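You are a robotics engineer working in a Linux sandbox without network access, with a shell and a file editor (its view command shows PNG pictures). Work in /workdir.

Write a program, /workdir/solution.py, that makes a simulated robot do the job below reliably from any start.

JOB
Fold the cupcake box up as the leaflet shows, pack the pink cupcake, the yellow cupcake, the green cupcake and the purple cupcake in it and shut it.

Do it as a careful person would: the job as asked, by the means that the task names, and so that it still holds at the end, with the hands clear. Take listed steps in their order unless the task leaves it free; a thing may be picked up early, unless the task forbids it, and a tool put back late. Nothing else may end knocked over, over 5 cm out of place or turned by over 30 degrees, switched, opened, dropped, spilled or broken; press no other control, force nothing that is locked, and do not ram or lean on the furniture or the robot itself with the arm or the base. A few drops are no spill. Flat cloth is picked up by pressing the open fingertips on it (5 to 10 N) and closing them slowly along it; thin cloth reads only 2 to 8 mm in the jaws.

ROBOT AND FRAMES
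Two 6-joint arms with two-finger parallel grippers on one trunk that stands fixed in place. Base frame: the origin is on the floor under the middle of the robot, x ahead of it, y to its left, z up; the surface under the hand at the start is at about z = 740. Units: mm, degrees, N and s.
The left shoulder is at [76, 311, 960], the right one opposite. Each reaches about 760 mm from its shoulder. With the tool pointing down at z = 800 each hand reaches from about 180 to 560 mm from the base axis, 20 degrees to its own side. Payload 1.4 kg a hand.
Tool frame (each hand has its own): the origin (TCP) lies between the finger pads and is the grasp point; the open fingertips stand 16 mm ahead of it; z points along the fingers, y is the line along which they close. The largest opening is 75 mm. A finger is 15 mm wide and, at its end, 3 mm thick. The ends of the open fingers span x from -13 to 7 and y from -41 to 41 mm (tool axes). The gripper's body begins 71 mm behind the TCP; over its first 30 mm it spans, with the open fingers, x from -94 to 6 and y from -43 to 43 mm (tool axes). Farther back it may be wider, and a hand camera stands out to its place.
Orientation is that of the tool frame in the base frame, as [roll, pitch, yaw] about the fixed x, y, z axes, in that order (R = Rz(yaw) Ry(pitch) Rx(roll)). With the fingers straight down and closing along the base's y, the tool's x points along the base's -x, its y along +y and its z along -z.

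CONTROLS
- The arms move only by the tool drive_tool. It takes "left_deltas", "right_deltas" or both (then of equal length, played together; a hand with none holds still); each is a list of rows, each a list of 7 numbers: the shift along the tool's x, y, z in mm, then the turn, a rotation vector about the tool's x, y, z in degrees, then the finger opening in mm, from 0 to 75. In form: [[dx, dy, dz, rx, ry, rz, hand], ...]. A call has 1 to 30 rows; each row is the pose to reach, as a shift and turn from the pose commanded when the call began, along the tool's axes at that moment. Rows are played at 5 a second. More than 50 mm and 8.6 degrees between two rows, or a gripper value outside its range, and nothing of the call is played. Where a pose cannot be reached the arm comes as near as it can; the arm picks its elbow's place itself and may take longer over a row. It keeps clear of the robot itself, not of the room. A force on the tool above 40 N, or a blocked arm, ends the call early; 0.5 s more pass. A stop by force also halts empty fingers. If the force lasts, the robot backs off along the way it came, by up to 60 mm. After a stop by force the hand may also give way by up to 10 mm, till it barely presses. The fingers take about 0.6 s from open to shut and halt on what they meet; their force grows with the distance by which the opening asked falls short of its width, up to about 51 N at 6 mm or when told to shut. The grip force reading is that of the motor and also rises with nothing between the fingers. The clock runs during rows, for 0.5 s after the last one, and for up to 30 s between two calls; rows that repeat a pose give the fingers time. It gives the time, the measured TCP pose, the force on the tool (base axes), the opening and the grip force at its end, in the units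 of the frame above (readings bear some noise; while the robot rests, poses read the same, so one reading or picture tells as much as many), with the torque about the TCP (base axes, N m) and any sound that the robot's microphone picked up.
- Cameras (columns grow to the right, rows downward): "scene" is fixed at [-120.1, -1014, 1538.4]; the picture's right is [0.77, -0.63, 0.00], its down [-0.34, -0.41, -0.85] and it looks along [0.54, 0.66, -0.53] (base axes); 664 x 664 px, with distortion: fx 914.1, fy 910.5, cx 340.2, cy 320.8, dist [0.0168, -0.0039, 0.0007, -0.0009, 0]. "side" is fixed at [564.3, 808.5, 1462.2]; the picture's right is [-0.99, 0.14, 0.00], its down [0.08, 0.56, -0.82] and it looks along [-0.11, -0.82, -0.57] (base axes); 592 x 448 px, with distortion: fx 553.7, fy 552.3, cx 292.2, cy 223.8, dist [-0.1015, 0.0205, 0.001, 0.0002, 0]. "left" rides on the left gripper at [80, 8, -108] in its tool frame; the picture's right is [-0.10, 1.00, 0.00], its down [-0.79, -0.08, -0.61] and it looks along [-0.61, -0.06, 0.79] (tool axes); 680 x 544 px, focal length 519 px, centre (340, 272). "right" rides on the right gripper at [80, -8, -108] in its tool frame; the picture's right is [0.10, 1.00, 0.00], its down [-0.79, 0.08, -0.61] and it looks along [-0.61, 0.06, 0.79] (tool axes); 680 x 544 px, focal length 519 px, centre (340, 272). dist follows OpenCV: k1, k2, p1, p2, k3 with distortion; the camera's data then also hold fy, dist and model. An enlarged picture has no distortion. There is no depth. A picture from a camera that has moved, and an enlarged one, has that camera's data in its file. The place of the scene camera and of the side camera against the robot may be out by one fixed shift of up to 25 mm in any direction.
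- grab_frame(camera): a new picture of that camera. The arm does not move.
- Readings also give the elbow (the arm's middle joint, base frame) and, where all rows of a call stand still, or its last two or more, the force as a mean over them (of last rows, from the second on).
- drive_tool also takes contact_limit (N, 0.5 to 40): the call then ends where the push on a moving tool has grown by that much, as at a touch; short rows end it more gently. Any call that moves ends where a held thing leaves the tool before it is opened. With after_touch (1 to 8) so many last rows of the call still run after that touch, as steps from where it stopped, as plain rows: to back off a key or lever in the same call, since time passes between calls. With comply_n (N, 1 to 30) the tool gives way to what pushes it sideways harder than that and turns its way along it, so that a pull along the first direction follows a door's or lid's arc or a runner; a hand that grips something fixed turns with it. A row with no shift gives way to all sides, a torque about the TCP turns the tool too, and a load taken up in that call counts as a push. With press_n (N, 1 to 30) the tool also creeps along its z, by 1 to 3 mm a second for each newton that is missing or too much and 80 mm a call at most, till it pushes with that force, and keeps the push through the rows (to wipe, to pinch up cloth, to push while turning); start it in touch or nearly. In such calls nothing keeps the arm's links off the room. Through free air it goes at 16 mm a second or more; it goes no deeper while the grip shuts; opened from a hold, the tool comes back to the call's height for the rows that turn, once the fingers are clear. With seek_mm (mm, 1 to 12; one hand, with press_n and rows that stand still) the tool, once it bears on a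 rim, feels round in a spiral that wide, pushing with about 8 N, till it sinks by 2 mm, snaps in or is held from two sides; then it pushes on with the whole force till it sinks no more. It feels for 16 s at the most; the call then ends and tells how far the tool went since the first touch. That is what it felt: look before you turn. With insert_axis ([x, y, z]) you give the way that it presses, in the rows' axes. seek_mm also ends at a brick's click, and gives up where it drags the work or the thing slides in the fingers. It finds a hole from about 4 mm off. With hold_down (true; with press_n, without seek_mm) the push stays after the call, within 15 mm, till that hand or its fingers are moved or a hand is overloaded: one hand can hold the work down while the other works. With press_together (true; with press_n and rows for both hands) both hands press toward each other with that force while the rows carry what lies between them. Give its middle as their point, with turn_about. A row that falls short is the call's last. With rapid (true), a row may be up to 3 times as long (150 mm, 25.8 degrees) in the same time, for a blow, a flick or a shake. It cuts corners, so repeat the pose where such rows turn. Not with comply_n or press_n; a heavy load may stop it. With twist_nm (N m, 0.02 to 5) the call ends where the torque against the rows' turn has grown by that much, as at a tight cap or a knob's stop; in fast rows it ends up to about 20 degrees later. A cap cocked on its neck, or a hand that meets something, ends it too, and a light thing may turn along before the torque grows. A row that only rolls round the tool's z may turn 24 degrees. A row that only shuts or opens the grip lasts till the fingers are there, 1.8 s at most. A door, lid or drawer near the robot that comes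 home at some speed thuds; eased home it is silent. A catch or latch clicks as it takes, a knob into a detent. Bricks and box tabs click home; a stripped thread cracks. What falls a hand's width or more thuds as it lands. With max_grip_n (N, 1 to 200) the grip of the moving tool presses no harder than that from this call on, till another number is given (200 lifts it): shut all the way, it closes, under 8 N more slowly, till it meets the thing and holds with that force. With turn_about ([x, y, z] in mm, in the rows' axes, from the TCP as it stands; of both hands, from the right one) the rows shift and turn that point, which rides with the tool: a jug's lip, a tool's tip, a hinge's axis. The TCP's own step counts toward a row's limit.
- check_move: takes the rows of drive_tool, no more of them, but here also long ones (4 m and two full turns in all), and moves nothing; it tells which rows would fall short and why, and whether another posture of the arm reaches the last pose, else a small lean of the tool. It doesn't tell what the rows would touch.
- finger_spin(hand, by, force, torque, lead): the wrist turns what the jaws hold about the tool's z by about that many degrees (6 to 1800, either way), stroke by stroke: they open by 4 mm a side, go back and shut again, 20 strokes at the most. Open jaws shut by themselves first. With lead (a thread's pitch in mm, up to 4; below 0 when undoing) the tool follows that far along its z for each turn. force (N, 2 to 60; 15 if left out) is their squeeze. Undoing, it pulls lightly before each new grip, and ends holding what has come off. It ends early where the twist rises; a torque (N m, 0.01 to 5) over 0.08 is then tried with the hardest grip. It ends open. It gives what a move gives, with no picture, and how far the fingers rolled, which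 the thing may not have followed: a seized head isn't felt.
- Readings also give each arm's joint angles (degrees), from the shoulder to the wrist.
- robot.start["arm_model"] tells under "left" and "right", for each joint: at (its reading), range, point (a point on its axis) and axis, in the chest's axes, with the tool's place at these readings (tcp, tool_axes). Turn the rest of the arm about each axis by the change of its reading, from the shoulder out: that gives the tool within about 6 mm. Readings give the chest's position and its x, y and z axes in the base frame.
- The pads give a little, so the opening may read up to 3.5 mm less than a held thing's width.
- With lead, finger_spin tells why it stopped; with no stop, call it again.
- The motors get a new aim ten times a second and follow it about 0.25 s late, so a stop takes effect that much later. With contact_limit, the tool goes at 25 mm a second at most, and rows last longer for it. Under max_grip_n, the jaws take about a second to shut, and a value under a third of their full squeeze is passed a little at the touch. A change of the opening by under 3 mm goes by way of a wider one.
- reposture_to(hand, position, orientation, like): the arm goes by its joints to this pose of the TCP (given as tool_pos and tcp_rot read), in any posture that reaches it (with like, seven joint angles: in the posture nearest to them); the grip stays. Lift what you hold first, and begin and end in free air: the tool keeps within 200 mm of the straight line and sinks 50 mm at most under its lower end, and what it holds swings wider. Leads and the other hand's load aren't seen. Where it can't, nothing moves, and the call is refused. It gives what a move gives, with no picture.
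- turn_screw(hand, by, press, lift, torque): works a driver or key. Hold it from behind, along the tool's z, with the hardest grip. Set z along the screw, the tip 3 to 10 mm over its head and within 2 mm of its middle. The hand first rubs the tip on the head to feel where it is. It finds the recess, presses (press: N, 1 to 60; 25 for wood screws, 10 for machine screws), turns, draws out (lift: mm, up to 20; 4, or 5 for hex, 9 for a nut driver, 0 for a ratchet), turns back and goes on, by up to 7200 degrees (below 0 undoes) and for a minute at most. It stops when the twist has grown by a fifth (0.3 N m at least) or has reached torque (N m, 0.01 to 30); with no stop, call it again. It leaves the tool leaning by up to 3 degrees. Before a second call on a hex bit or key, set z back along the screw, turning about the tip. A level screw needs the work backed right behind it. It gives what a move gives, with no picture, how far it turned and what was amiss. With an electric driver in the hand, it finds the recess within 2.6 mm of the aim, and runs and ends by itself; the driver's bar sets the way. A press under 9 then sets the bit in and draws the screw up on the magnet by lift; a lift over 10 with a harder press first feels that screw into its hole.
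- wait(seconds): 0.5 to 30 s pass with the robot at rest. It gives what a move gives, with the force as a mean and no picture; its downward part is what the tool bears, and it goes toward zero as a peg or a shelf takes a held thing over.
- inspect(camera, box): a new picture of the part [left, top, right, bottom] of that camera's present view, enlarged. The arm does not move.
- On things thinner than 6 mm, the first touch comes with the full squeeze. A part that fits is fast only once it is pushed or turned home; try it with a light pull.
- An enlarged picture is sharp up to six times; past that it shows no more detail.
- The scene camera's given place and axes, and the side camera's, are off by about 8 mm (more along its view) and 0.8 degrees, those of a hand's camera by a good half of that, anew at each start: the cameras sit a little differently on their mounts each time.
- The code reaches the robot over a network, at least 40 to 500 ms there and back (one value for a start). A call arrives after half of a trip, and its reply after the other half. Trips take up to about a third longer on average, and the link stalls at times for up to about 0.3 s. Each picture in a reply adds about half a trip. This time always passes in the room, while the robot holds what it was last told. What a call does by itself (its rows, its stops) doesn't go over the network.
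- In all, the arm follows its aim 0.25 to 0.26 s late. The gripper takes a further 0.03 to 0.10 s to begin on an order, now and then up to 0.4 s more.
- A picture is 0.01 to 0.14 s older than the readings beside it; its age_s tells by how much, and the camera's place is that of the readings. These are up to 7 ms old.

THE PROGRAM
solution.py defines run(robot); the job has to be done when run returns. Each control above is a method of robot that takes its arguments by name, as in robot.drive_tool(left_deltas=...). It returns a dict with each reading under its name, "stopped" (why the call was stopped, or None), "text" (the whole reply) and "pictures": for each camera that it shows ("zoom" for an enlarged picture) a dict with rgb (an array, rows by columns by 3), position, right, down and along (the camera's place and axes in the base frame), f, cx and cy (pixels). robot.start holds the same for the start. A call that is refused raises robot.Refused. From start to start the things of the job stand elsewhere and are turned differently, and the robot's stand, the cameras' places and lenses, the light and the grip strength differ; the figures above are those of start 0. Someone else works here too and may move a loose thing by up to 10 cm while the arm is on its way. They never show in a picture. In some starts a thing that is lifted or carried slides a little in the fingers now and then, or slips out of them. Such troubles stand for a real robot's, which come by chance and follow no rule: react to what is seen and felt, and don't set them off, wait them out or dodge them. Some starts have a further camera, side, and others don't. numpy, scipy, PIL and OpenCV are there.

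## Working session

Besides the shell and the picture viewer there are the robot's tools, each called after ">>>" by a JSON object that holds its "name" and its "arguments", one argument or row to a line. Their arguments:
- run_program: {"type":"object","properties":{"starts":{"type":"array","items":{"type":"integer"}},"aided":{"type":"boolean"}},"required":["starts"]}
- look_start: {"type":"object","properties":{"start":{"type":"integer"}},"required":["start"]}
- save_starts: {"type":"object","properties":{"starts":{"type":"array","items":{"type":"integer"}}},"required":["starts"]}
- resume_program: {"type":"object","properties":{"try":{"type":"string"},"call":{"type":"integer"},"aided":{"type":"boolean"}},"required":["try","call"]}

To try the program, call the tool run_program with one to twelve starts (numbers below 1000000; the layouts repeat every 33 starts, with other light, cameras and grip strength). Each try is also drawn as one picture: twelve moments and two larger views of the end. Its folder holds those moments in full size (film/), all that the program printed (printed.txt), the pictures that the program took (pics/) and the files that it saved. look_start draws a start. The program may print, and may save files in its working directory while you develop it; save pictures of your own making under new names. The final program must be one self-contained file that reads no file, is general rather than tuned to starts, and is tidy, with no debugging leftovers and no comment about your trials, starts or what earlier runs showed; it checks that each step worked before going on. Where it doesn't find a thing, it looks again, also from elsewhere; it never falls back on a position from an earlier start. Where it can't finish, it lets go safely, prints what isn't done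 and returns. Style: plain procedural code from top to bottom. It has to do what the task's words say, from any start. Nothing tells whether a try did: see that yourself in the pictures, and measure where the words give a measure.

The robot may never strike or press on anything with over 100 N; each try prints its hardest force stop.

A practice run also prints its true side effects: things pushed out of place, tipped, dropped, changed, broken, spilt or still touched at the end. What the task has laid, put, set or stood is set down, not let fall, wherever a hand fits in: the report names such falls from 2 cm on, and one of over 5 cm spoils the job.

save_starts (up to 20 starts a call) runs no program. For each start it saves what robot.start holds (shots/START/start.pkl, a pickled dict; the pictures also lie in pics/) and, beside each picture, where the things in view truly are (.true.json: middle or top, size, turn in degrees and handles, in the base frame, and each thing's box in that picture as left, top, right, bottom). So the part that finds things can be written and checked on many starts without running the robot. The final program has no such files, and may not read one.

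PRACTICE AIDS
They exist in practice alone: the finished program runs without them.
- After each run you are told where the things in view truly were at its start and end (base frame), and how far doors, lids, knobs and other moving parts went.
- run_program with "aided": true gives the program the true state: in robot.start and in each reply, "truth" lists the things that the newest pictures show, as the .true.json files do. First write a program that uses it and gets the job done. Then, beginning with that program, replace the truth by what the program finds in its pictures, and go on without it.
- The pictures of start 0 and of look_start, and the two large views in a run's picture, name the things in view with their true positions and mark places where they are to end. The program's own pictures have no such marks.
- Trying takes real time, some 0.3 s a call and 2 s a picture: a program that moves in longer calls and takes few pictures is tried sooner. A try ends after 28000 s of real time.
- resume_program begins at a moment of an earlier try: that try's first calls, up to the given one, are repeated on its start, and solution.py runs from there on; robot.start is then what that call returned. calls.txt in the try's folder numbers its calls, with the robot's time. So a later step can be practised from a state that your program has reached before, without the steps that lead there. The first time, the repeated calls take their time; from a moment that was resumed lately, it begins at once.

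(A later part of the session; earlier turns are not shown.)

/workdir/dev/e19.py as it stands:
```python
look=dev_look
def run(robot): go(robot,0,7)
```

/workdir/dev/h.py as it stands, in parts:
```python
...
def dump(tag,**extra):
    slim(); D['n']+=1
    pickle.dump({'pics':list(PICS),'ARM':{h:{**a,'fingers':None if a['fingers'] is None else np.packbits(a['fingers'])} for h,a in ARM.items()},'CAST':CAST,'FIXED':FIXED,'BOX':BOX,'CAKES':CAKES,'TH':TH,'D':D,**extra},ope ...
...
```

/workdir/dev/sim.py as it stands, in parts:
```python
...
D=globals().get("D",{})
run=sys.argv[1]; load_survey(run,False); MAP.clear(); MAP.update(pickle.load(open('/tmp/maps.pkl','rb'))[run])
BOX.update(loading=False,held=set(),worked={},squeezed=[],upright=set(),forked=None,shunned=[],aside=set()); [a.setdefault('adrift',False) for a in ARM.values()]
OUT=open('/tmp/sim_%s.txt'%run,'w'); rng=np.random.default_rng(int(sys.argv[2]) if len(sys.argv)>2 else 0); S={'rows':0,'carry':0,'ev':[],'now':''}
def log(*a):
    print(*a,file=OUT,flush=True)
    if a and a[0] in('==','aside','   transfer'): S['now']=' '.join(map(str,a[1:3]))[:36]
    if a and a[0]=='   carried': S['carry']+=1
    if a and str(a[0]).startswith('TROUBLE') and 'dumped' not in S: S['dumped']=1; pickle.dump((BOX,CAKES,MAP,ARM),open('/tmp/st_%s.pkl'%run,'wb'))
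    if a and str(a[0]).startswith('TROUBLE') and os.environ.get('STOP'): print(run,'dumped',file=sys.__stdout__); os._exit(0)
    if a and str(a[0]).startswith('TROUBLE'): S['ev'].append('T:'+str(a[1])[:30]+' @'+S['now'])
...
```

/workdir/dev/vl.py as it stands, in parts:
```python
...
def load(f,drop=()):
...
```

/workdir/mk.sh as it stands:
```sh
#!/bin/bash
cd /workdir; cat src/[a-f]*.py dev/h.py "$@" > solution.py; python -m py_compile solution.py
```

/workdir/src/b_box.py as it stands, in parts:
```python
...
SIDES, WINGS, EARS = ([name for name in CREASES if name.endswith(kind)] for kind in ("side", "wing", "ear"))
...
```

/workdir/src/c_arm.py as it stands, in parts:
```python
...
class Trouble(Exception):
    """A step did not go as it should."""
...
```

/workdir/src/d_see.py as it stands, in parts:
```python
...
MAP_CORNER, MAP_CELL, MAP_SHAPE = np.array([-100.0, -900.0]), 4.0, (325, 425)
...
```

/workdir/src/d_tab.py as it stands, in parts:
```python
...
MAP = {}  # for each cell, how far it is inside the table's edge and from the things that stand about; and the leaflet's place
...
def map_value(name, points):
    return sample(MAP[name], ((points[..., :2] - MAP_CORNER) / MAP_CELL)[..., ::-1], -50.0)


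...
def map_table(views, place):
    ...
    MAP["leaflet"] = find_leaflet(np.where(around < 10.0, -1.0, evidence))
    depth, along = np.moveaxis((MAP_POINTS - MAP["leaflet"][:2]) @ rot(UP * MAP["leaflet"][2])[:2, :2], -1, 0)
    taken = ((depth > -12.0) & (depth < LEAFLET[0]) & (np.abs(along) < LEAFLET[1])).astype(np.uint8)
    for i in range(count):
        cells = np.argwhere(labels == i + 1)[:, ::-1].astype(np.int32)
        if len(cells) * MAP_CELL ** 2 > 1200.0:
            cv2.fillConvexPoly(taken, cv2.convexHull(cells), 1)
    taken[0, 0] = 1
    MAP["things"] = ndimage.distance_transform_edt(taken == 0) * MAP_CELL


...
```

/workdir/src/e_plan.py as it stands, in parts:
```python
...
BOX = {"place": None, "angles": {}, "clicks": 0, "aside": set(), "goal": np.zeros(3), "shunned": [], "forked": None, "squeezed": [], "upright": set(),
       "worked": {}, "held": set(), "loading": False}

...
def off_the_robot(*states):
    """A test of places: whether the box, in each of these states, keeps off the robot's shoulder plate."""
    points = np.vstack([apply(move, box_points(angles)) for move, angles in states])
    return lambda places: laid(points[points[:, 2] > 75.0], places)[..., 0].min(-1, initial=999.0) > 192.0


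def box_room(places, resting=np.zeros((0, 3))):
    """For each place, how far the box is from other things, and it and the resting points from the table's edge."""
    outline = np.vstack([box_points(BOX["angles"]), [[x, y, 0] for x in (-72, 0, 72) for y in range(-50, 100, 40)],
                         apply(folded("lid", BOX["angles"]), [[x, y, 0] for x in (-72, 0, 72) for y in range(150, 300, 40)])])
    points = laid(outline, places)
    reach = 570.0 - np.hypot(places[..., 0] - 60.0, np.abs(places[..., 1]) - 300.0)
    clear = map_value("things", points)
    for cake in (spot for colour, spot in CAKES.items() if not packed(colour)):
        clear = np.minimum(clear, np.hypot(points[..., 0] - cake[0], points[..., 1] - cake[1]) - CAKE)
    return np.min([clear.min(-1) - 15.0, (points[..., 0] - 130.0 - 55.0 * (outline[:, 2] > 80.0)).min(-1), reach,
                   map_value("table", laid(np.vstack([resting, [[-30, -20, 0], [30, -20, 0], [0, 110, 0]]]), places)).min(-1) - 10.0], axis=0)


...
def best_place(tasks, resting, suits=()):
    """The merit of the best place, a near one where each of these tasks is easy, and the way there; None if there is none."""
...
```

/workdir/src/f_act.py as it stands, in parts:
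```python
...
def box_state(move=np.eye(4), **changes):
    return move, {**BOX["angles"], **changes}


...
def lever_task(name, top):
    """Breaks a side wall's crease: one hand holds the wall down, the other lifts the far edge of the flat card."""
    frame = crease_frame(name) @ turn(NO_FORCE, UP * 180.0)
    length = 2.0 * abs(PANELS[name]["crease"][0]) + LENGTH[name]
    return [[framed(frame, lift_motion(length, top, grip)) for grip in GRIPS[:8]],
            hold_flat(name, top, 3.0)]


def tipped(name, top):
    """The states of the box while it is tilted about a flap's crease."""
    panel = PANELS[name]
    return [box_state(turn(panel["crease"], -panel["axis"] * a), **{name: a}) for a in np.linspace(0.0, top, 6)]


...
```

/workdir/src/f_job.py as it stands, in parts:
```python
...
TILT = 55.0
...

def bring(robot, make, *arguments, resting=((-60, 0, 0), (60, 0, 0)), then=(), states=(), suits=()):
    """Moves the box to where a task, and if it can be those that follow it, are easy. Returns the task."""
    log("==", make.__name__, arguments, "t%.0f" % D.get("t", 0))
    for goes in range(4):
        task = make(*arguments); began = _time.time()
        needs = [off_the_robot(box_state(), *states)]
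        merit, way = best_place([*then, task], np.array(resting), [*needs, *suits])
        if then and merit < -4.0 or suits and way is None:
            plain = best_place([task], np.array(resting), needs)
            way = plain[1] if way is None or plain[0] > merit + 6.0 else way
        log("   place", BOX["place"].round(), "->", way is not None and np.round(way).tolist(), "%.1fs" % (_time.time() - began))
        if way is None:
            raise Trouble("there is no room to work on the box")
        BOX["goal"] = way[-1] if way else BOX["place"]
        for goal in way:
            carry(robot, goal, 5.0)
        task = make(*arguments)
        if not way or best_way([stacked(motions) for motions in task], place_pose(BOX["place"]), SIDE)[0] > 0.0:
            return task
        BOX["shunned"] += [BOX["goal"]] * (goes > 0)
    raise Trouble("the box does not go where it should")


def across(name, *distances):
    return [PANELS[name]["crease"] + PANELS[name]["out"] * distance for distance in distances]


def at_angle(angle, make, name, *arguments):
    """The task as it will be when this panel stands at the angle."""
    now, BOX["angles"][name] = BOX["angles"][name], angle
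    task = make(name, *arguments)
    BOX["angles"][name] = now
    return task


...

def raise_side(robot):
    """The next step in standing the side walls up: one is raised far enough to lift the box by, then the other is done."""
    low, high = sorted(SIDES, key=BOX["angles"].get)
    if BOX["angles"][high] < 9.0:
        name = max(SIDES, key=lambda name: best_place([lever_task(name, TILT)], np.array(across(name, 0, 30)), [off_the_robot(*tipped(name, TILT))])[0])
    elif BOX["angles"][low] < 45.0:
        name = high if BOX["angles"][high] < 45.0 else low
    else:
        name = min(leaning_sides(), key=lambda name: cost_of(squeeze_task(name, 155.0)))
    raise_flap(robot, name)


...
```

View /workdir/pics/m.png

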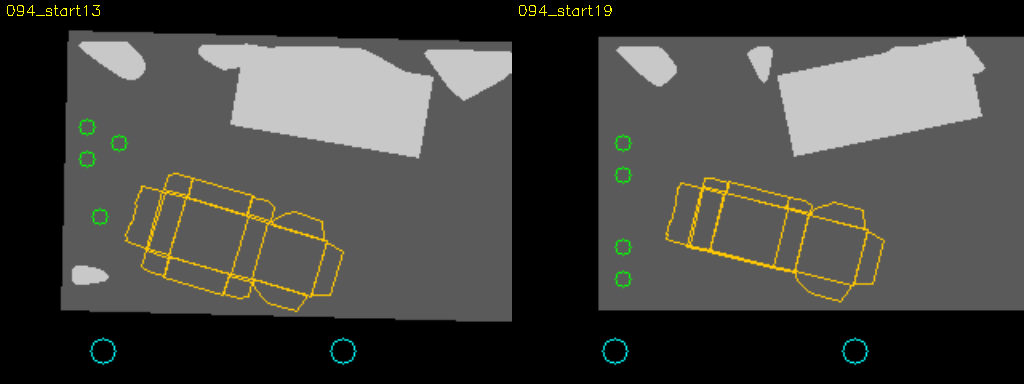

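```bash
cd /workdir && python - <<'E'
import re
def sub(p,a,b):
    s=open(p).read(); assert s.count(a)==1,(p,a,s.count(a)); open(p,'w').write(s.replace(a,b))
sub('src/d_tab.py','''    MAP["things"] = ndimage.distance_transform_edt(taken == 0) * MAP_CELL''','''    MAP["things"] = (ndimage.distance_transform_edt(taken == 0) - ndimage.distance_transform_edt(taken)) * MAP_CELL''')
sub('src/e_plan.py','''       "worked": {}, "held": set(), "loading": False}''','''       "worked": {}, "held": set(), "loading": False, "leeway": 0.0}''')
sub('src/e_plan.py','''    clear = map_value("things", points)
''','''    clear = map_value("things", points) + BOX["leeway"]
''')
sub('src/f_job.py','''def bring(robot, make, *arguments, resting=((-60, 0, 0), (60, 0, 0)), then=(), states=(), suits=()):
    """Moves the box to where a task, and if it can be those that follow it, are easy. Returns the task."""
    log("==", make.__name__, arguments, "t%.0f" % D.get("t", 0))
    for goes in range(4):
        task = make(*arguments); began = _time.time()
        needs = [off_the_robot(box_state(), *states)]
        merit, way = best_place([*then, task], np.array(resting), [*needs, *suits])
        if then and merit < -4.0 or suits and way is None:
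            plain = best_place([task], np.array(resting), needs)
            way = plain[1] if way is None or plain[0] > merit + 6.0 else way
        log("   place", BOX["place"].round(), "->", way is not None and np.round(way).tolist(), "%.1fs" % (_time.time() - began))
        if way is None:
            raise Trouble("there is no room to work on the box")
''','''def way_for(task, then, resting, states, suits):
    """The way to a place that suits a task and, if it can be, those that follow it. Only if it must does the box go close to things."""
    needs = [off_the_robot(box_state(), *states)]
    for BOX["leeway"] in (0.0, 24.0, 45.0):
        merit, way = best_place([*then, task], resting, [*needs, *suits])
        if then and merit < -4.0 or suits and way is None:
            plain = best_place([task], resting, needs)
            way = plain[1] if way is None or plain[0] > merit + 6.0 else way
        if way is not None:
            return way
    raise Trouble("there is no room to work on the box")


def bring(robot, make, *arguments, resting=((-60, 0, 0), (60, 0, 0)), then=(), states=(), suits=()):
    """Moves the box to where a task is easy. Returns the task."""
    log("==", make.__name__, arguments, "t%.0f" % D.get("t", 0))
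    for goes in range(4):
        way = way_for(make(*arguments), then, np.array(resting), states, suits)
        log("   place", BOX["place"].round(), "->", np.round(way).tolist(), "leeway %.0f" % BOX["leeway"] if BOX["leeway"] else "")
''')
sub('src/f_job.py','''        name = max(SIDES, key=lambda name: best_place([lever_task(name, TILT)], np.array(across(name, 0, 30)), [off_the_robot(*tipped(name, TILT))])[0])
''','''        name = max(SIDES, key=start_merit)
''')
sub('src/f_job.py','''def raise_side(robot):''','''def start_merit(name):
    """How well the folding could begin with this side wall."""
    tasks = [at_angle(18.0, fold_task, name, 104.0), lever_task(name, TILT)]
    merits = [best_place(part, np.array(across(name, 0, 30)), [off_the_robot(*tipped(name, TILT))])[0] for part in (tasks[:1], tasks[1:])]
    return sum(merits)


def raise_side(robot):''')
s=open('dev/sim.py').read().replace("forked=None,","forked=None,leeway=0.0,")
s=s.replace("    if a and a[0]=='   carried'","    if a and a[0]=='   place' and 'leeway' in str(a[-1]): S['ev'].append(a[-1]+' @'+S['now'])\n    if a and a[0]=='   carried'")
open('dev/sim.py','w').write(s)
E
export OMP_NUM_THREADS=1 OPENBLAS_NUM_THREADS=1
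python - <<'E'
import pickle,numpy as np
from scipy import ndimage
M=pickle.load(open('/tmp/maps.pkl','rb'))
for m in M.values():
    t=m['things']<=0; m['things']=(ndimage.distance_transform_edt(~t)-ndimage.distance_transform_edt(t))*4.0
pickle.dump(M,open('/tmp/maps.pkl','wb'))
E
time (echo 094_start13 094_start19 089_start14 089_start16 | xargs -n1 -P2 python dev/sim.py)
```

```text
094_start19 ok rows 6350 carries 24 cpu 81
094_start13 ok rows 6571 carries 30 cpu 88 
     leeway 24 @fold_task ('left side', 104.0) 
     T:the box cannot be moved that w @fold_task ('left side', 104.0)
089_start14 ok rows 6204 carries 25 cpu 68
089_start16 ok rows 5716 carries 19 cpu 66
real	2m35.533s
user	5m0.204s
sys	0m2.625s
```

```bash
cd /workdir && python final.py /tmp/final_check.py && ./mk.sh dev/e19.py && rm -rf src_108 && cp -r src src_108 && cat > /tmp/bg.sh <<'E'
#!/bin/bash
cd /workdir; export OMP_NUM_THREADS=1 OPENBLAS_NUM_THREADS=1
for r in 089_start0 089_start1 089_start4 089_start7 089_start9 089_start18 094_start6 094_start10 094_start12 094_start15 094_start17 094_start35 094_start49 107_start20 107_start21 107_start25 107_start26 107_start29 094_start13 094_start19 094_start8 094_start38; do nice -n 19 python dev/sim.py $r 1; done > /tmp/bg.txt 2>&1
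E
chmod +x /tmp/bg.sh; (setsid /tmp/bg.sh >/dev/null 2>&1 &)
```

```text
undefined set()
unused set()
lines 2415 longest 165 over 140: 19
```

>>> {"name": "run_program", "arguments": {
  "starts": [30,31,32,56,61,79,85,80,71,74]
}}

```text
start 30: the program ran to its end; ended at 2389 s after 939 calls; force stops 0; side effects: none; picture: runs/109_start30/film.png
truly, at the start (base frame, mm): cupcake box middle [347.0, -162.0, 741.0], turned -163.0 degrees; pink cupcake middle [539.0, 289.0, 761.0], turned -118.0 degrees; cupcake box inside top [347.0, -163.0, 743.0], turned -163.0 degrees; yellow cupcake middle [412.0, 179.0, 761.0], turned -15.0 degrees; green cupcake middle [506.0, -9.0, 761.0], turned -148.0 degrees; purple cupcake middle [262.0, 141.0, 761.0], turned -62.0 degrees; cupcake box front wall middle [314.0, -58.0, 741.0], turned to -0.0 degrees (shut 90.0, open 0.0); cupcake box right front ear middle [216.0, -90.0, 741.0], turned to -0.0 degrees (shut 90.0, open 0.0); cupcake box wall top middle [305.0, -30.0, 741.0], turned to -0.0 degrees (shut 90.0, open 0.0); cupcake box inner wall middle [297.0, -2.0, 741.0], turned to -0.0 degrees (shut 90.0, open 0.0); cupcake box right side middle [248.0, -193.0, 741.0], turned to -0.0 degrees (shut 90.0, open 0.0); cupcake box left front ear middle [413.0, -29.0, 741.0], turned to -0.0 degrees (shut 90.0, open 0.0); cupcake box left side middle [445.0, -131.0, 741.0], turned to -0.0 degrees (shut 90.0, open 0.0); cupcake box right back ear middle [280.0, -295.0, 741.0], turned to 0.0 degrees (shut 90.0, open 0.0); cupcake box back wall middle [379.0, -265.0, 741.0], turned to -0.0 degrees (shut 90.0, open 0.0); cupcake box left back ear middle [477.0, -234.0, 741.0], turned to 0.0 degrees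 (shut 90.0, open 0.0)
truly, at the end (base frame, mm): cupcake box middle [458.0, 0.0, 741.0], turned 152.0 degrees; pink cupcake middle [466.0, -43.0, 764.0], turned -123.0 degrees; cupcake box inside top [457.0, -1.0, 743.0], turned 152.0 degrees; yellow cupcake middle [417.0, -18.0, 764.0], turned -21.0 degrees; green cupcake middle [501.0, 10.0, 764.0], turned -54.0 degrees; purple cupcake middle [442.0, 37.0, 764.0], turned -37.0 degrees; cupcake box back wall middle [420.0, -73.0, 768.0], turned to 87.8 degrees (shut 90.0, open 0.0); cupcake box right back ear middle [380.0, -47.0, 767.0], turned to 89.5 degrees (shut 90.0, open 0.0); cupcake box left back ear middle [463.0, -91.0, 767.0], turned to 89.5 degrees (shut 90.0, open 0.0)
truly, parts that move: cupcake box front wall turns from 90 (shut) to 0 (open) degrees: -0 at the start, -2.2 to 90 on the way, 89.5 at the end; cupcake box right front ear turns from 90 (shut) to 0 (open) degrees: -0 at the start, -50.9 to 151.8 on the way, 89.6 at the end; cupcake box wall top turns from 90 (shut) to 0 (open) degrees: -0 at the start, -0.2 to 97.2 on the way, 90.1 at the end; cupcake box inner wall turns from 90 (shut) to 0 (open) degrees: -0 at the start, -0 to 106.1 on the way, 89.1 at the end; cupcake box right side turns from 90 (shut) to 0 (open) degrees: -0 at the start, -0.1 to 154.9 on the way, 91.4 at the end; cupcake box left front ear turns from 90 (shut) to 0 (open) degrees: -0 at the start, -24.7 to 153.7 on the way, 89.6 at the end; cupcake box left side turns from 90 (shut) to 0 (open) degrees: -0 at the start, -0.1 to 146.9 on the way, 91.2 at the end; cupcake box right back ear turns from 90 (shut) to 0 (open) degrees: 0 at the start, -51.3 to 149.3 on the way, 89.5 at the end

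start 31: the program ran to its end; ended at 2762 s after 1057 calls; force stops 0; side effects: none; picture: runs/109_start31/film.png
truly, at the start (base frame, mm): cupcake box middle [375.0, -45.0, 741.0], turned 164.0 degrees; pink cupcake middle [424.0, 242.0, 761.0], turned 16.0 degrees; cupcake box inside top [374.0, -47.0, 743.0], turned 164.0 degrees; yellow cupcake middle [461.0, 156.0, 761.0], turned -80.0 degrees; green cupcake middle [555.0, 190.0, 761.0], turned 61.0 degrees; purple cupcake middle [489.0, 392.0, 761.0], turned 60.0 degrees; cupcake box right side middle [276.0, -17.0, 741.0], turned to -0.0 degrees (shut 90.0, open 0.0); cupcake box right back ear middle [246.0, -120.0, 741.0], turned to 0.0 degrees (shut 90.0, open 0.0); cupcake box right front ear middle [305.0, 87.0, 741.0], turned to -0.0 degrees (shut 90.0, open 0.0); cupcake box back wall middle [345.0, -149.0, 741.0], turned to -0.0 degrees (shut 90.0, open 0.0); cupcake box front wall middle [405.0, 59.0, 741.0], turned to -0.0 degrees (shut 90.0, open 0.0); cupcake box wall top middle [413.0, 88.0, 741.0], turned to -0.0 degrees (shut 90.0, open 0.0); cupcake box inner wall middle [421.0, 116.0, 741.0], turned to -0.0 degrees (shut 90.0, open 0.0); cupcake box left side middle [474.0, -74.0, 741.0], turned to -0.0 degrees (shut 90.0, open 0.0); cupcake box right lid wing middle [226.0, -226.0, 741.0], turned to 0.0 degrees (shut 90.0, open 0.0); cupcake box left back ear middle [444.0, -177.0, 741.0], turned to 0.0 degrees (shut 90.0, open 0.0)
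truly, at the end (base frame, mm): cupcake box middle [394.0, -27.0, 741.0], turned 166.0 degrees; pink cupcake middle [417.0, -74.0, 764.0], turned -62.0 degrees; cupcake box inside top [393.0, -28.0, 743.0], turned 166.0 degrees; yellow cupcake middle [356.0, -54.0, 764.0], turned -49.0 degrees; green cupcake middle [433.0, -6.0, 764.0], turned 172.0 degrees; purple cupcake middle [375.0, 7.0, 764.0], turned 63.0 degrees; cupcake box right back ear middle [329.0, -92.0, 768.0], turned to 89.5 degrees (shut 90.0, open 0.0); cupcake box back wall middle [374.0, -107.0, 768.0], turned to 87.8 degrees (shut 90.0, open 0.0); cupcake box left back ear middle [420.0, -114.0, 767.0], turned to 89.5 degrees (shut 90.0, open 0.0); cupcake box lid middle [392.0, -34.0, 792.0], turned to 94.4 degrees (shut 90.0, open 0.0); cupcake box right front ear middle [367.0, 61.0, 768.0], turned to 89.6 degrees (shut 90.0, open 0.0); cupcake box wall top middle [413.0, 49.0, 794.0], turned to 91.4 degrees (shut 90.0, open 0.0); cupcake box right lid wing middle [324.0, -14.0, 771.0], turned to 94.4 degrees (shut 90.0, open 0.0); cupcake box right side middle [320.0, -8.0, 768.0], turned to 90.9 degrees (shut 90.0, open 0.0)
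truly, parts that move: cupcake box right side turns from 90 (shut) to 0 (open) degrees: -0 at the start, -0.1 to 162.2 on the way, 90.9 at the end; cupcake box right back ear turns from 90 (shut) to 0 (open) degrees: 0 at the start, -77.1 to 146.8 on the way, 89.5 at the end; cupcake box right front ear turns from 90 (shut) to 0 (open) degrees: -0 at the start, -76.8 to 152.7 on the way, 89.6 at the end; cupcake box back wall turns from 90 (shut) to 0 (open) degrees: -0 at the start, -0.1 to 90.5 on the way, 87.8 at the end; cupcake box front wall turns from 90 (shut) to 0 (open) degrees: -0 at the start, -2.6 to 90.4 on the way, 89.5 at the end; cupcake box wall top turns from 90 (shut) to 0 (open) degrees: -0 at the start, -0.2 to 98.2 on the way, 91.4 at the end; cupcake box inner wall turns from 90 (shut) to 0 (open) degrees: -0 at the start, -0.1 to 105.4 on the way, 87.9 at the end; cupcake box left side turns from 90 (shut) to 0 (open) degrees: -0 at the start, -0.1 to 149.6 on the way, 91.4 at the end
Trying again: an arm was held up: stopped in row 23 (right hand): the arm was blocked (hand on something outside); the commanded pose is now the measured one
Trying again: an arm was held up: stopped in row 23 (right hand): the arm was blocked (hand on something outside); the commanded pose is now the measured one

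start 32: the program ran to its end; ended at 2128 s after 863 calls; force stops 0; side effects: none; picture: runs/109_start32/film.png
truly, at the start (base frame, mm): cupcake box middle [510.0, -97.0, 741.0], turned 155.0 degrees; pink cupcake middle [417.0, 250.0, 761.0], turned -72.0 degrees; cupcake box inside top [509.0, -99.0, 743.0], turned 155.0 degrees; yellow cupcake middle [368.0, 95.0, 761.0], turned -143.0 degrees; green cupcake middle [552.0, 323.0, 761.0], turned 83.0 degrees; purple cupcake middle [456.0, 137.0, 761.0], turned -99.0 degrees; cupcake box right back ear middle [371.0, -151.0, 741.0], turned to 0.0 degrees (shut 90.0, open 0.0); cupcake box right side middle [417.0, -53.0, 741.0], turned to -0.0 degrees (shut 90.0, open 0.0); cupcake box right front ear middle [463.0, 44.0, 741.0], turned to -0.0 degrees (shut 90.0, open 0.0); cupcake box right lid wing middle [335.0, -252.0, 741.0], turned to 0.0 degrees (shut 90.0, open 0.0); cupcake box back wall middle [464.0, -195.0, 741.0], turned to -0.0 degrees (shut 90.0, open 0.0); cupcake box inner wall middle [582.0, 54.0, 741.0], turned to -0.0 degrees (shut 90.0, open 0.0); cupcake box wall top middle [569.0, 28.0, 741.0], turned to -0.0 degrees (shut 90.0, open 0.0); cupcake box lid middle [420.0, -288.0, 741.0], turned to 0.0 degrees (shut 90.0, open 0.0); cupcake box front wall middle [556.0, 1.0, 741.0], turned to -0.0 degrees (shut 90.0, open 0.0); cupcake box lid flap middle [378.0, -377.0, 741.0], turned to 0.0 degrees (shut 90.0, open 0.0)
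truly, at the end (base frame, mm): cupcake box middle [451.0, 111.0, 741.0], turned 180.0 degrees; pink cupcake middle [488.0, 71.0, 764.0], turned -82.0 degrees; cupcake box inside top [451.0, 109.0, 743.0], turned 180.0 degrees; yellow cupcake middle [423.0, 75.0, 764.0], turned -133.0 degrees; green cupcake middle [488.0, 138.0, 764.0], turned 83.0 degrees; purple cupcake middle [424.0, 138.0, 764.0], turned -99.0 degrees; cupcake box wall top middle [452.0, 189.0, 795.0], turned to 90.4 degrees (shut 90.0, open 0.0); cupcake box front wall middle [452.0, 193.0, 768.0], turned to 89.5 degrees (shut 90.0, open 0.0); cupcake box inner wall middle [452.0, 186.0, 768.0], turned to 88.8 degrees (shut 90.0, open 0.0); cupcake box lid flap middle [452.0, 181.0, 767.0], turned to 85.3 degrees (shut 90.0, open 0.0); cupcake box right side middle [375.0, 111.0, 768.0], turned to 91.4 degrees (shut 90.0, open 0.0); cupcake box right lid wing middle [381.0, 107.0, 771.0], turned to 95.6 degrees (shut 90.0, open 0.0); cupcake box lid middle [451.0, 104.0, 792.0], turned to 94.4 degrees (shut 90.0, open 0.0); cupcake box left lid wing middle [522.0, 106.0, 771.0], turned to 91.9 degrees (shut 90.0, open 0.0); cupcake box left side middle [527.0, 110.0, 768.0], turned to 91.2 degrees (shut 90.0, open 0.0); cupcake box right back ear middle [404.0, 33.0, 767.0], turned to 89.5 degrees (shut 90.0, open 0.0)
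truly, parts that move: cupcake box right back ear turns from 90 (shut) to 0 (open) degrees: 0 at the start, -28.1 to 152.8 on the way, 89.5 at the end; cupcake box right side turns from 90 (shut) to 0 (open) degrees: -0 at the start, -0 to 148.4 on the way, 91.4 at the end; cupcake box right front ear turns from 90 (shut) to 0 (open) degrees: -0 at the start, -27.8 to 152.1 on the way, 89.6 at the end; cupcake box right lid wing turns from 90 (shut) to 0 (open) degrees: 0 at the start, -0.1 to 161.4 on the way, 95.6 at the end; cupcake box back wall turns from 90 (shut) to 0 (open) degrees: -0 at the start, -0.1 to 90.5 on the way, 87.8 at the end; cupcake box inner wall turns from 90 (shut) to 0 (open) degrees: -0 at the start, -0.1 to 104.3 on the way, 88.8 at the end; cupcake box wall top turns from 90 (shut) to 0 (open) degrees: -0 at the start, -0.2 to 98 on the way, 90.4 at the end; cupcake box lid turns from 90 (shut) to 0 (open) degrees: 0 at the start, -2.2 to 94.5 on the way, 94.4 at the end

start 56: the program ran to its end; ended at 2157 s after 917 calls; force stops 0; side effects: none; picture: runs/109_start56/film.png
truly, at the start (base frame, mm): cupcake box middle [459.0, -204.0, 741.0], turned 135.0 degrees; pink cupcake middle [597.0, 91.0, 761.0], turned -156.0 degrees; cupcake box inside top [458.0, -205.0, 743.0], turned 135.0 degrees; yellow cupcake middle [511.0, 72.0, 761.0], turned 161.0 degrees; green cupcake middle [378.0, -1.0, 761.0], turned 42.0 degrees; purple cupcake middle [691.0, -130.0, 761.0], turned 131.0 degrees; cupcake box right back ear middle [310.0, -208.0, 741.0], turned to 0.0 degrees (shut 90.0, open 0.0); cupcake box right side middle [385.0, -132.0, 741.0], turned to -0.0 degrees (shut 90.0, open 0.0); cupcake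 box right lid wing middle [242.0, -292.0, 741.0], turned to 0.0 degrees (shut 90.0, open 0.0); cupcake box back wall middle [383.0, -281.0, 741.0], turned to -0.0 degrees (shut 90.0, open 0.0); cupcake box lid middle [310.0, -354.0, 741.0], turned to 0.0 degrees (shut 90.0, open 0.0); cupcake box right front ear middle [461.0, -55.0, 741.0], turned to -0.0 degrees (shut 90.0, open 0.0); cupcake box front wall middle [535.0, -127.0, 741.0], turned to -0.0 degrees (shut 90.0, open 0.0); cupcake box left back ear middle [456.0, -353.0, 741.0], turned to 0.0 degrees (shut 90.0, open 0.0); cupcake box lid flap middle [241.0, -424.0, 741.0], turned to 0.0 degrees (shut 90.0, open 0.0); cupcake box left lid wing middle [373.0, -422.0, 741.0], turned to 0.0 degrees (shut 90.0, open 0.0)
truly, at the end (base frame, mm): cupcake box middle [451.0, -46.0, 741.0], turned 162.0 degrees; pink cupcake middle [469.0, -87.0, 764.0], turned 116.0 degrees; cupcake box inside top [451.0, -48.0, 743.0], turned 162.0 degrees; yellow cupcake middle [411.0, -72.0, 764.0], turned 67.0 degrees; green cupcake middle [491.0, -31.0, 764.0], turned 31.0 degrees; purple cupcake middle [742.0, -60.0, 761.0], turned 131.0 degrees; cupcake box lid flap middle [379.0, -263.0, 906.0], turned to 47.5 degrees (shut 90.0, open 0.0); cupcake box right lid wing middle [332.0, -180.0, 846.0], turned to 92.9 degrees (shut 90.0, open 0.0); cupcake box lid middle [396.0, -214.0, 829.0], turned to 8.2 degrees (shut 90.0, open 0.0); cupcake box right front ear middle [432.0, 43.0, 767.0], turned to 89.6 degrees (shut 90.0, open 0.0); cupcake box left lid wing middle [466.0, -224.0, 846.0], turned to 96.5 degrees (shut 90.0, open 0.0); cupcake box wall top middle [476.0, 28.0, 794.0], turned to 91.6 degrees (shut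 90.0, open 0.0); cupcake box right side middle [379.0, -22.0, 768.0], turned to 91.4 degrees (shut 90.0, open 0.0); cupcake box front wall middle [477.0, 31.0, 768.0], turned to 89.5 degrees (shut 90.0, open 0.0); cupcake box inner wall middle [475.0, 24.0, 768.0], turned to 87.6 degrees (shut 90.0, open 0.0); cupcake box left front ear middle [520.0, 13.0, 767.0], turned to 89.6 degrees (shut 90.0, open 0.0)
truly, parts that move: cupcake box right back ear turns from 90 (shut) to 0 (open) degrees: 0 at the start, -32.1 to 150.9 on the way, 89.7 at the end; cupcake box right side turns from 90 (shut) to 0 (open) degrees: -0 at the start, -0.1 to 149.4 on the way, 91.4 at the end; cupcake box right lid wing turns from 90 (shut) to 0 (open) degrees: 0 at the start, 0 to 156.4 on the way, 92.9 at the end; cupcake box back wall turns from 90 (shut) to 0 (open) degrees: -0 at the start, -0 to 40.9 on the way, 37.9 at the end; cupcake box lid turns from 90 (shut) to 0 (open) degrees: 0 at the start, -3.3 to 24.2 on the way, 8.2 at the end; cupcake box right front ear turns from 90 (shut) to 0 (open) degrees: -0 at the start, -31.7 to 153.5 on the way, 89.6 at the end; cupcake box front wall turns from 90 (shut) to 0 (open) degrees: -0 at the start, -3.9 to 90.5 on the way, 89.5 at the end; cupcake box left back ear turns from 90 (shut) to 0 (open) degrees: 0 at the start, -33.5 to 156.4 on the way, 93.3 at the end
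Trying again: the purple cupcake is out of reach
Trying again: the purple cupcake is out of reach
Trying again: the purple cupcake is out of reach
The purple cupcake stays where it is: it did not work in 3 tries
Trying again: the purple cupcake is out of reach
Trying again: the purple cupcake is out of reach
Trying again: the purple cupcake is out of reach
Trying again: the purple cupcake is out of reach
Trying again: the purple cupcake is out of reach
Trying again: the purple cupcake is out of reach
Trying again: the purple cupcake is out of reach

start 61: the program ran to its end; ended at 2171 s after 919 calls; force stops 0; side effects: none; picture: runs/109_start61/film.png
truly, at the start (base frame, mm): cupcake box middle [414.0, -128.0, 741.0], turned 153.0 degrees; pink cupcake middle [443.0, 126.0, 761.0], turned -68.0 degrees; cupcake box inside top [414.0, -129.0, 743.0], turned 153.0 degrees; yellow cupcake middle [571.0, 175.0, 761.0], turned -97.0 degrees; green cupcake middle [636.0, -100.0, 761.0], turned 40.0 degrees; purple cupcake middle [621.0, -15.0, 761.0], turned -139.0 degrees; cupcake box right side middle [323.0, -80.0, 741.0], turned to -0.0 degrees (shut 90.0, open 0.0); cupcake box right back ear middle [273.0, -176.0, 741.0], turned to 0.0 degrees (shut 90.0, open 0.0); cupcake box back wall middle [365.0, -224.0, 741.0], turned to -0.0 degrees (shut 90.0, open 0.0); cupcake box right front ear middle [372.0, 15.0, 741.0], turned to -0.0 degrees (shut 90.0, open 0.0); cupcake box right lid wing middle [234.0, -276.0, 741.0], turned to 0.0 degrees (shut 90.0, open 0.0); cupcake box front wall middle [464.0, -32.0, 741.0], turned to -0.0 degrees (shut 90.0, open 0.0); cupcake box lid middle [317.0, -316.0, 741.0], turned to 0.0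 degrees (shut 90.0, open 0.0); cupcake box left side middle [506.0, -175.0, 741.0], turned to -0.0 degrees (shut 90.0, open 0.0); cupcake box wall top middle [478.0, -5.0, 741.0], turned to -0.0 degrees (shut 90.0, open 0.0); cupcake box left back ear middle [456.0, -271.0, 741.0], turned to 0.0 degrees (shut 90.0, open 0.0)
truly, at the end (base frame, mm): cupcake box middle [447.0, 40.0, 741.0], turned 170.0 degrees; pink cupcake middle [471.0, -4.0, 764.0], turned -55.0 degrees; cupcake box inside top [447.0, 38.0, 743.0], turned 170.0 degrees; yellow cupcake middle [406.0, 8.0, 764.0], turned 166.0 degrees; green cupcake middle [492.0, 61.0, 764.0], turned 115.0 degrees; purple cupcake middle [419.0, 75.0, 764.0], turned -33.0 degrees; leaflet middle [535.0, -450.0, 873.0], turned -126.0 degrees; cupcake box back wall middle [432.0, -42.0, 768.0], turned to 87.8 degrees (shut 90.0, open 0.0); cupcake box left back ear middle [479.0, -46.0, 768.0], turned to 89.5 degrees (shut 90.0, open 0.0); cupcake box wall top middle [461.0, 117.0, 795.0], turned to 88.3 degrees (shut 90.0, open 0.0); cupcake box right back ear middle [387.0, -29.0, 767.0], turned to 89.5 degrees (shut 90.0, open 0.0); cupcake box front wall middle [462.0, 120.0, 768.0], turned to 89.5 degrees (shut 90.0, open 0.0); cupcake box inner wall middle [460.0, 113.0, 769.0], turned to 91.0 degrees (shut 90.0, open 0.0); cupcake box lid flap middle [460.0, 109.0, 766.0], turned to 85.2 degrees (shut 90.0, open 0.0); cupcake box right side middle [372.0, 53.0, 768.0], turned to 91.4 degrees (shut 90.0, open 0.0); cupcake box right lid wing middle [377.0, 48.0, 771.0], turned to 95.6 degrees (shut 90.0, open 0.0)
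truly, parts that move: cupcake box right side turns from 90 (shut) to 0 (open) degrees: -0 at the start, -0.1 to 155.4 on the way, 91.4 at the end; cupcake box right back ear turns from 90 (shut) to 0 (open) degrees: 0 at the start, -53 to 152.6 on the way, 89.5 at the end; cupcake box back wall turns from 90 (shut) to 0 (open) degrees: -0 at the start, -1.9 to 90.5 on the way, 87.8 at the end; cupcake box right front ear turns from 90 (shut) to 0 (open) degrees: -0 at the start, -52.6 to 152.2 on the way, 89.6 at the end; cupcake box right lid wing turns from 90 (shut) to 0 (open) degrees: 0 at the start, -0.1 to 161.4 on the way, 95.6 at the end; cupcake box front wall turns from 90 (shut) to 0 (open) degrees: -0 at the start, -3.8 to 90.1 on the way, 89.5 at the end; cupcake box lid turns from 90 (shut) to 0 (open) degrees: 0 at the start, -2.3 to 94.6 on the way, 94.6 at the end; cupcake box left side turns from 90 (shut) to 0 (open) degrees: -0 at the start, -0.1 to 149.6 on the way, 90.1 at the end

start 79: the program ran to its end; ended at 2528 s after 1085 calls; force stops 0; side effects: none; picture: runs/109_start79/film.png
truly, at the start (base frame, mm): cupcake box middle [327.0, -137.0, 741.0], turned 161.0 degrees; pink cupcake middle [248.0, 98.0, 761.0], turned 2.0 degrees; cupcake box inside top [326.0, -139.0, 743.0], turned 161.0 degrees; yellow cupcake middle [375.0, 232.0, 761.0], turned -94.0 degrees; green cupcake middle [290.0, 171.0, 761.0], turned 24.0 degrees; purple cupcake middle [385.0, 315.0, 761.0], turned -157.0 degrees; cupcake box front wall middle [361.0, -34.0, 741.0], turned to -0.0 degrees (shut 90.0, open 0.0); cupcake box right side middle [229.0, -104.0, 741.0], turned to -0.0 degrees (shut 90.0, open 0.0); cupcake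 box wall top middle [371.0, -6.0, 741.0], turned to -0.0 degrees (shut 90.0, open 0.0); cupcake box right front ear middle [263.0, -2.0, 741.0], turned to -0.0 degrees (shut 90.0, open 0.0); cupcake box left side middle [425.0, -170.0, 741.0], turned to -0.0 degrees (shut 90.0, open 0.0); cupcake box back wall middle [292.0, -240.0, 741.0], turned to -0.0 degrees (shut 90.0, open 0.0); cupcake box inner wall middle [380.0, 22.0, 741.0], turned to -0.0 degrees (shut 90.0, open 0.0); cupcake box left front ear middle [459.0, -68.0, 741.0], turned to -0.0 degrees (shut 90.0, open 0.0); cupcake box right back ear middle [195.0, -206.0, 741.0], turned to 0.0 degrees (shut 90.0, open 0.0); cupcake box left back ear middle [390.0, -272.0, 741.0], turned to 0.0 degrees (shut 90.0, open 0.0)
truly, at the end (base frame, mm): cupcake box middle [441.0, -33.0, 741.0], turned 166.0 degrees; pink cupcake middle [457.0, -80.0, 764.0], turned -156.0 degrees; yellow cupcake middle [399.0, -63.0, 764.0], turned 177.0 degrees; green cupcake middle [482.0, -13.0, 764.0], turned 74.0 degrees; purple cupcake middle [416.0, 1.0, 764.0], turned 116.0 degrees; cupcake box back wall middle [421.0, -113.0, 768.0], turned to 87.8 degrees (shut 90.0, open 0.0); cupcake box right back ear middle [377.0, -97.0, 767.0], turned to 89.5 degrees (shut 90.0, open 0.0); cupcake box left back ear middle [467.0, -120.0, 767.0], turned to 89.5 degrees (shut 90.0, open 0.0); cupcake box lid middle [439.0, -40.0, 791.0], turned to 94.6 degrees (shut 90.0, open 0.0); cupcake box right front ear middle [415.0, 55.0, 767.0], turned to 89.6 degrees (shut 90.0, open 0.0); cupcake box wall top middle [460.0, 43.0, 795.0], turned to 90.0 degrees (shut 90.0, open 0.0); cupcake box right lid wing middle [372.0, -20.0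, 771.0], turned to 95.3 degrees (shut 90.0, open 0.0); cupcake box right side middle [367.0, -14.0, 768.0], turned to 91.4 degrees (shut 90.0, open 0.0); cupcake box front wall middle [461.0, 46.0, 768.0], turned to 89.5 degrees (shut 90.0, open 0.0); cupcake box left lid wing middle [508.0, -55.0, 771.0], turned to 95.6 degrees (shut 90.0, open 0.0); cupcake box inner wall middle [459.0, 40.0, 768.0], turned to 89.3 degrees (shut 90.0, open 0.0)
truly, parts that move: cupcake box front wall turns from 90 (shut) to 0 (open) degrees: -0 at the start, -1.6 to 90.5 on the way, 89.5 at the end; cupcake box right side turns from 90 (shut) to 0 (open) degrees: -0 at the start, -0.1 to 149.6 on the way, 91.4 at the end; cupcake box wall top turns from 90 (shut) to 0 (open) degrees: -0 at the start, -0.2 to 97.9 on the way, 90 at the end; cupcake box right front ear turns from 90 (shut) to 0 (open) degrees: -0 at the start, -32.5 to 150.6 on the way, 89.6 at the end; cupcake box left side turns from 90 (shut) to 0 (open) degrees: -0 at the start, -0.1 to 148.7 on the way, 91.3 at the end; cupcake box back wall turns from 90 (shut) to 0 (open) degrees: -0 at the start, -4.4 to 90.5 on the way, 87.8 at the end; cupcake box inner wall turns from 90 (shut) to 0 (open) degrees: -0 at the start, -0.1 to 110 on the way, 89.3 at the end; cupcake box left front ear turns from 90 (shut) to 0 (open) degrees: -0 at the start, -28.9 to 153.2 on the way, 89.6 at the end
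Trying again: the box cannot be moved that way
Trying again: the box cannot be moved that way
Trying again: the box cannot be moved that way
Trying again: the box cannot be moved that way
Trying again: the box cannot be moved that way
Trying again: the box cannot be moved that way
Trying again: the box cannot be moved that way
While looking, an arm was held up: it fell short
Trying again: the box cannot be moved that way

start 85: the program ran to its end; ended at 1262 s after 513 calls; force stops 0; side effects: none; picture: runs/109_start85/film.png
truly, at the start (base frame, mm): cupcake box middle [367.0, -119.0, 741.0], turned -167.0 degrees; pink cupcake middle [401.0, 106.0, 761.0], turned -45.0 degrees; cupcake box inside top [367.0, -121.0, 743.0], turned -167.0 degrees; yellow cupcake middle [296.0, 183.0, 761.0], turned -137.0 degrees; green cupcake middle [505.0, 77.0, 761.0], turned -40.0 degrees; purple cupcake middle [370.0, 189.0, 761.0], turned -112.0 degrees; cupcake box right side middle [266.0, -142.0, 741.0], turned to -0.0 degrees (shut 90.0, open 0.0); cupcake box right front ear middle [243.0, -37.0, 741.0], turned to -0.0 degrees (shut 90.0, open 0.0); cupcake box front wall middle [343.0, -14.0, 741.0], turned to -0.0 degrees (shut 90.0, open 0.0); cupcake box right back ear middle [290.0, -247.0, 741.0], turned to 0.0 degrees (shut 90.0, open 0.0); cupcake box back wall middle [391.0, -225.0, 741.0], turned to -0.0 degrees (shut 90.0, open 0.0); cupcake box wall top middle [336.0, 16.0, 741.0], turned to -0.0 degrees (shut 90.0, open 0.0); cupcake box left side middle [467.0, -96.0, 741.0], turned to -0.0 degrees (shut 90.0, open 0.0); cupcake box inner wall middle [330.0, 44.0, 741.0], turned to -0.0 degrees (shut 90.0, open 0.0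); cupcake box left front ear middle [443.0, 9.0, 741.0], turned to -0.0 degrees (shut 90.0, open 0.0); cupcake box left back ear middle [491.0, -201.0, 741.0], turned to 0.0 degrees (shut 90.0, open 0.0)
truly, at the end (base frame, mm): cupcake box middle [406.0, -125.0, 741.0], turned 164.0 degrees; pink cupcake middle [496.0, 275.0, 761.0], turned -45.0 degrees; cupcake box inside top [406.0, -126.0, 743.0], turned 164.0 degrees; yellow cupcake middle [234.0, 279.0, 761.0], turned -108.0 degrees; green cupcake middle [315.0, 275.0, 761.0], turned -110.0 degrees; purple cupcake middle [574.0, 275.0, 761.0], turned -112.0 degrees; cupcake box right back ear middle [296.0, -204.0, 768.0], turned to -13.9 degrees (shut 90.0, open 0.0); cupcake box right lid wing middle [258.0, -305.0, 744.0], turned to 1.1 degrees (shut 90.0, open 0.0); cupcake box lid middle [348.0, -328.0, 744.0], turned to -2.0 degrees (shut 90.0, open 0.0); cupcake box lid flap middle [321.0, -422.0, 744.0], turned to 0.4 degrees (shut 90.0, open 0.0); cupcake box back wall middle [377.0, -229.0, 742.0], turned to 2.1 degrees (shut 90.0, open 0.0); cupcake box left back ear middle [455.0, -250.0, 768.0], turned to -1.2 degrees (shut 90.0, open 0.0); cupcake box right side middle [332.0, -103.0, 768.0], turned to 89.0 degrees (shut 90.0, open 0.0); cupcake box left lid wing middle [436.0, -356.0, 744.0], turned to 1.2 degrees (shut 90.0, open 0.0); cupcake box right front ear middle [355.0, 1.0, 768.0], turned to -13.7 degrees (shut 90.0, open 0.0); cupcake box left side middle [484.0, -147.0, 768.0], turned to 80.2 degrees (shut 90.0, open 0.0)
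truly, parts that move: cupcake box right side turns from 90 (shut) to 0 (open) degrees: -0 at the start, -0.1 to 149.5 on the way, 89 at the end; cupcake box right front ear turns from 90 (shut) to 0 (open) degrees: -0 at the start, -32.2 to 0.2 on the way, -13.7 at the end; cupcake box front wall turns from 90 (shut) to 0 (open) degrees: -0 at the start, -0 to 1.8 on the way, 0.2 at the end; cupcake box right back ear turns from 90 (shut) to 0 (open) degrees: 0 at the start, -32.7 to 1.2 on the way, -13.9 at the end; cupcake box back wall turns from 90 (shut) to 0 (open) degrees: -0 at the start, -0.1 to 17.9 on the way, 2.1 at the end; cupcake box wall top turns from 90 (shut) to 0 (open) degrees: -0 at the start, -0 to 0.2 on the way, -0 at the end; cupcake box left side turns from 90 (shut) to 0 (open) degrees: -0 at the start, -0.1 to 136.8 on the way, 80.2 at the end; cupcake box inner wall turns from 90 (shut) to 0 (open) degrees: -0 at the start, -0.1 to -0 on the way, -0.1 at the end
Trying again: there is no room to work on the box
Trying again: there is no room to work on the box
Trying again: there is no room to work on the box
Trying again: there is no room to work on the box
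Trying again: there is no room to work on the box
Trying again: there is no room to work on the box
Trying again: there is no room to work on the box
Trying again: there is no room to work on the box
Trying again: there is no room to work on the box
Trying again: there is no room to work on the box
Trying again: there is no room to work on the box
Trying again: there is no room to work on the box
Trying again: there is no room to work on the box

start 80: the program ran to its end; ended at 2644 s after 1025 calls; force stops 0; side effects: none; picture: runs/109_start80/film.png
truly, at the start (base frame, mm): cupcake box middle [387.0, -210.0, 741.0], turned 124.0 degrees; pink cupcake middle [539.0, 68.0, 761.0], turned 33.0 degrees; cupcake box inside top [385.0, -211.0, 743.0], turned 124.0 degrees; yellow cupcake middle [625.0, 101.0, 761.0], turned -80.0 degrees; green cupcake middle [453.0, 82.0, 761.0], turned -82.0 degrees; purple cupcake middle [594.0, 205.0, 761.0], turned 90.0 degrees; cupcake box right side middle [329.0, -124.0, 741.0], turned to -0.0 degrees (shut 90.0, open 0.0); cupcake box right back ear middle [240.0, -185.0, 741.0], turned to 0.0 degrees (shut 90.0, open 0.0); cupcake box right front ear middle [418.0, -65.0, 741.0], turned to -0.0 degrees (shut 90.0, open 0.0); cupcake box back wall middle [297.0, -271.0, 741.0], turned to -0.0 degrees (shut 90.0, open 0.0); cupcake box front wall middle [476.0, -150.0, 741.0], turned to -0.0 degrees (shut 90.0, open 0.0); cupcake box right lid wing middle [157.0, -253.0, 741.0], turned to 0.0 degrees (shut 90.0, open 0.0); cupcake box wall top middle [501.0, -133.0, 741.0], turned to -0.0 degrees (shut 90.0, open 0.0); cupcake box left side middle [444.0, -296.0, 741.0], turned to -0.0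 degrees (shut 90.0, open 0.0); cupcake box lid middle [211.0, -328.0, 741.0], turned to 0.0 degrees (shut 90.0, open 0.0); cupcake box inner wall middle [526.0, -116.0, 741.0], turned to -0.0 degrees (shut 90.0, open 0.0)
truly, at the end (base frame, mm): cupcake box middle [401.0, 3.0, 741.0], turned -166.0 degrees; pink cupcake middle [445.0, -27.0, 764.0], turned 32.0 degrees; cupcake box inside top [402.0, 1.0, 743.0], turned -166.0 degrees; yellow cupcake middle [389.0, -38.0, 764.0], turned 116.0 degrees; green cupcake middle [429.0, 38.0, 764.0], turned -154.0 degrees; purple cupcake middle [370.0, 25.0, 764.0], turned 79.0 degrees; cupcake box wall top middle [381.0, 79.0, 794.0], turned to 91.1 degrees (shut 90.0, open 0.0); cupcake box right back ear middle [376.0, -85.0, 767.0], turned to 89.5 degrees (shut 90.0, open 0.0); cupcake box front wall middle [381.0, 82.0, 768.0], turned to 89.5 degrees (shut 90.0, open 0.0); cupcake box inner wall middle [382.0, 75.0, 768.0], turned to 88.2 degrees (shut 90.0, open 0.0); cupcake box lid flap middle [384.0, 71.0, 766.0], turned to 85.0 degrees (shut 90.0, open 0.0); cupcake box back wall middle [422.0, -77.0, 768.0], turned to 87.8 degrees (shut 90.0, open 0.0); cupcake box right lid wing middle [335.0, -19.0, 771.0], turned to 96.9 degrees (shut 90.0, open 0.0); cupcake box right side middle [328.0, -16.0, 768.0], turned to 91.4 degrees (shut 90.0, open 0.0); cupcake box lid middle [403.0, -4.0, 791.0], turned to 94.7 degrees (shut 90.0, open 0.0)
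truly, parts that move: cupcake box right side turns from 90 (shut) to 0 (open) degrees: -0 at the start, -0 to 153.8 on the way, 91.4 at the end; cupcake box right back ear turns from 90 (shut) to 0 (open) degrees: 0 at the start, -48 to 152.7 on the way, 89.5 at the end; cupcake box right front ear turns from 90 (shut) to 0 (open) degrees: -0 at the start, -47.6 to 152.2 on the way, 89.6 at the end; cupcake box back wall turns from 90 (shut) to 0 (open) degrees: -0 at the start, -1.7 to 90.5 on the way, 87.8 at the end; cupcake box front wall turns from 90 (shut) to 0 (open) degrees: -0 at the start, -5 to 90.5 on the way, 89.5 at the end; cupcake box right lid wing turns from 90 (shut) to 0 (open) degrees: 0 at the start, -0.1 to 163.4 on the way, 96.9 at the end; cupcake box wall top turns from 90 (shut) to 0 (open) degrees: -0 at the start, -0.2 to 97.3 on the way, 91.1 at the end; cupcake box left side turns from 90 (shut) to 0 (open) degrees: -0 at the start, -0 to 147 on the way, 91.1 at the end
While looking round, an arm was held up: it fell short
While looking round, an arm was held up: it fell short

start 71: the program ran to its end; ended at 2327 s after 957 calls; force stops 0; side effects: none; picture: runs/109_start71/film.png
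truly, at the start (base frame, mm): cupcake box middle [370.0, -254.0, 741.0], turned 121.0 degrees; pink cupcake middle [360.0, 31.0, 761.0], turned 31.0 degrees; cupcake box inside top [368.0, -255.0, 743.0], turned 121.0 degrees; yellow cupcake middle [566.0, 182.0, 761.0], turned 70.0 degrees; green cupcake middle [521.0, 47.0, 761.0], turned -130.0 degrees; purple cupcake middle [704.0, -49.0, 761.0], turned 96.0 degrees; cupcake box right side middle [316.0, -166.0, 741.0], turned to -0.0 degrees (shut 90.0, open 0.0); cupcake box right front ear middle [408.0, -110.0, 741.0], turned to -0.0 degrees (shut 90.0, open 0.0); cupcake box front wall middle [462.0, -198.0, 741.0], turned to -0.0 degrees (shut 90.0, open 0.0); cupcake box right back ear middle [224.0, -222.0, 741.0], turned to 0.0 degrees (shut 90.0, open 0.0); cupcake box back wall middle [277.0, -311.0, 741.0], turned to -0.0 degrees (shut 90.0, open 0.0); cupcake box wall top middle [488.0, -182.0, 741.0], turned to -0.0 degrees (shut 90.0, open 0.0); cupcake box left side middle [424.0, -342.0, 741.0], turned to -0.0 degrees (shut 90.0, open 0.0); cupcake box inner wall middle [513.0, -167.0, 741.0], turned to -0.0 degrees (shut 90.0, open 0.0); cupcake box left front ear middle [515.0, -286.0, 741.0], turned to -0.0 degrees (shut 90.0, open 0.0); cupcake box left back ear middle [332.0, -398.0, 741.0], turned to 0.0 degrees (shut 90.0, open 0.0)
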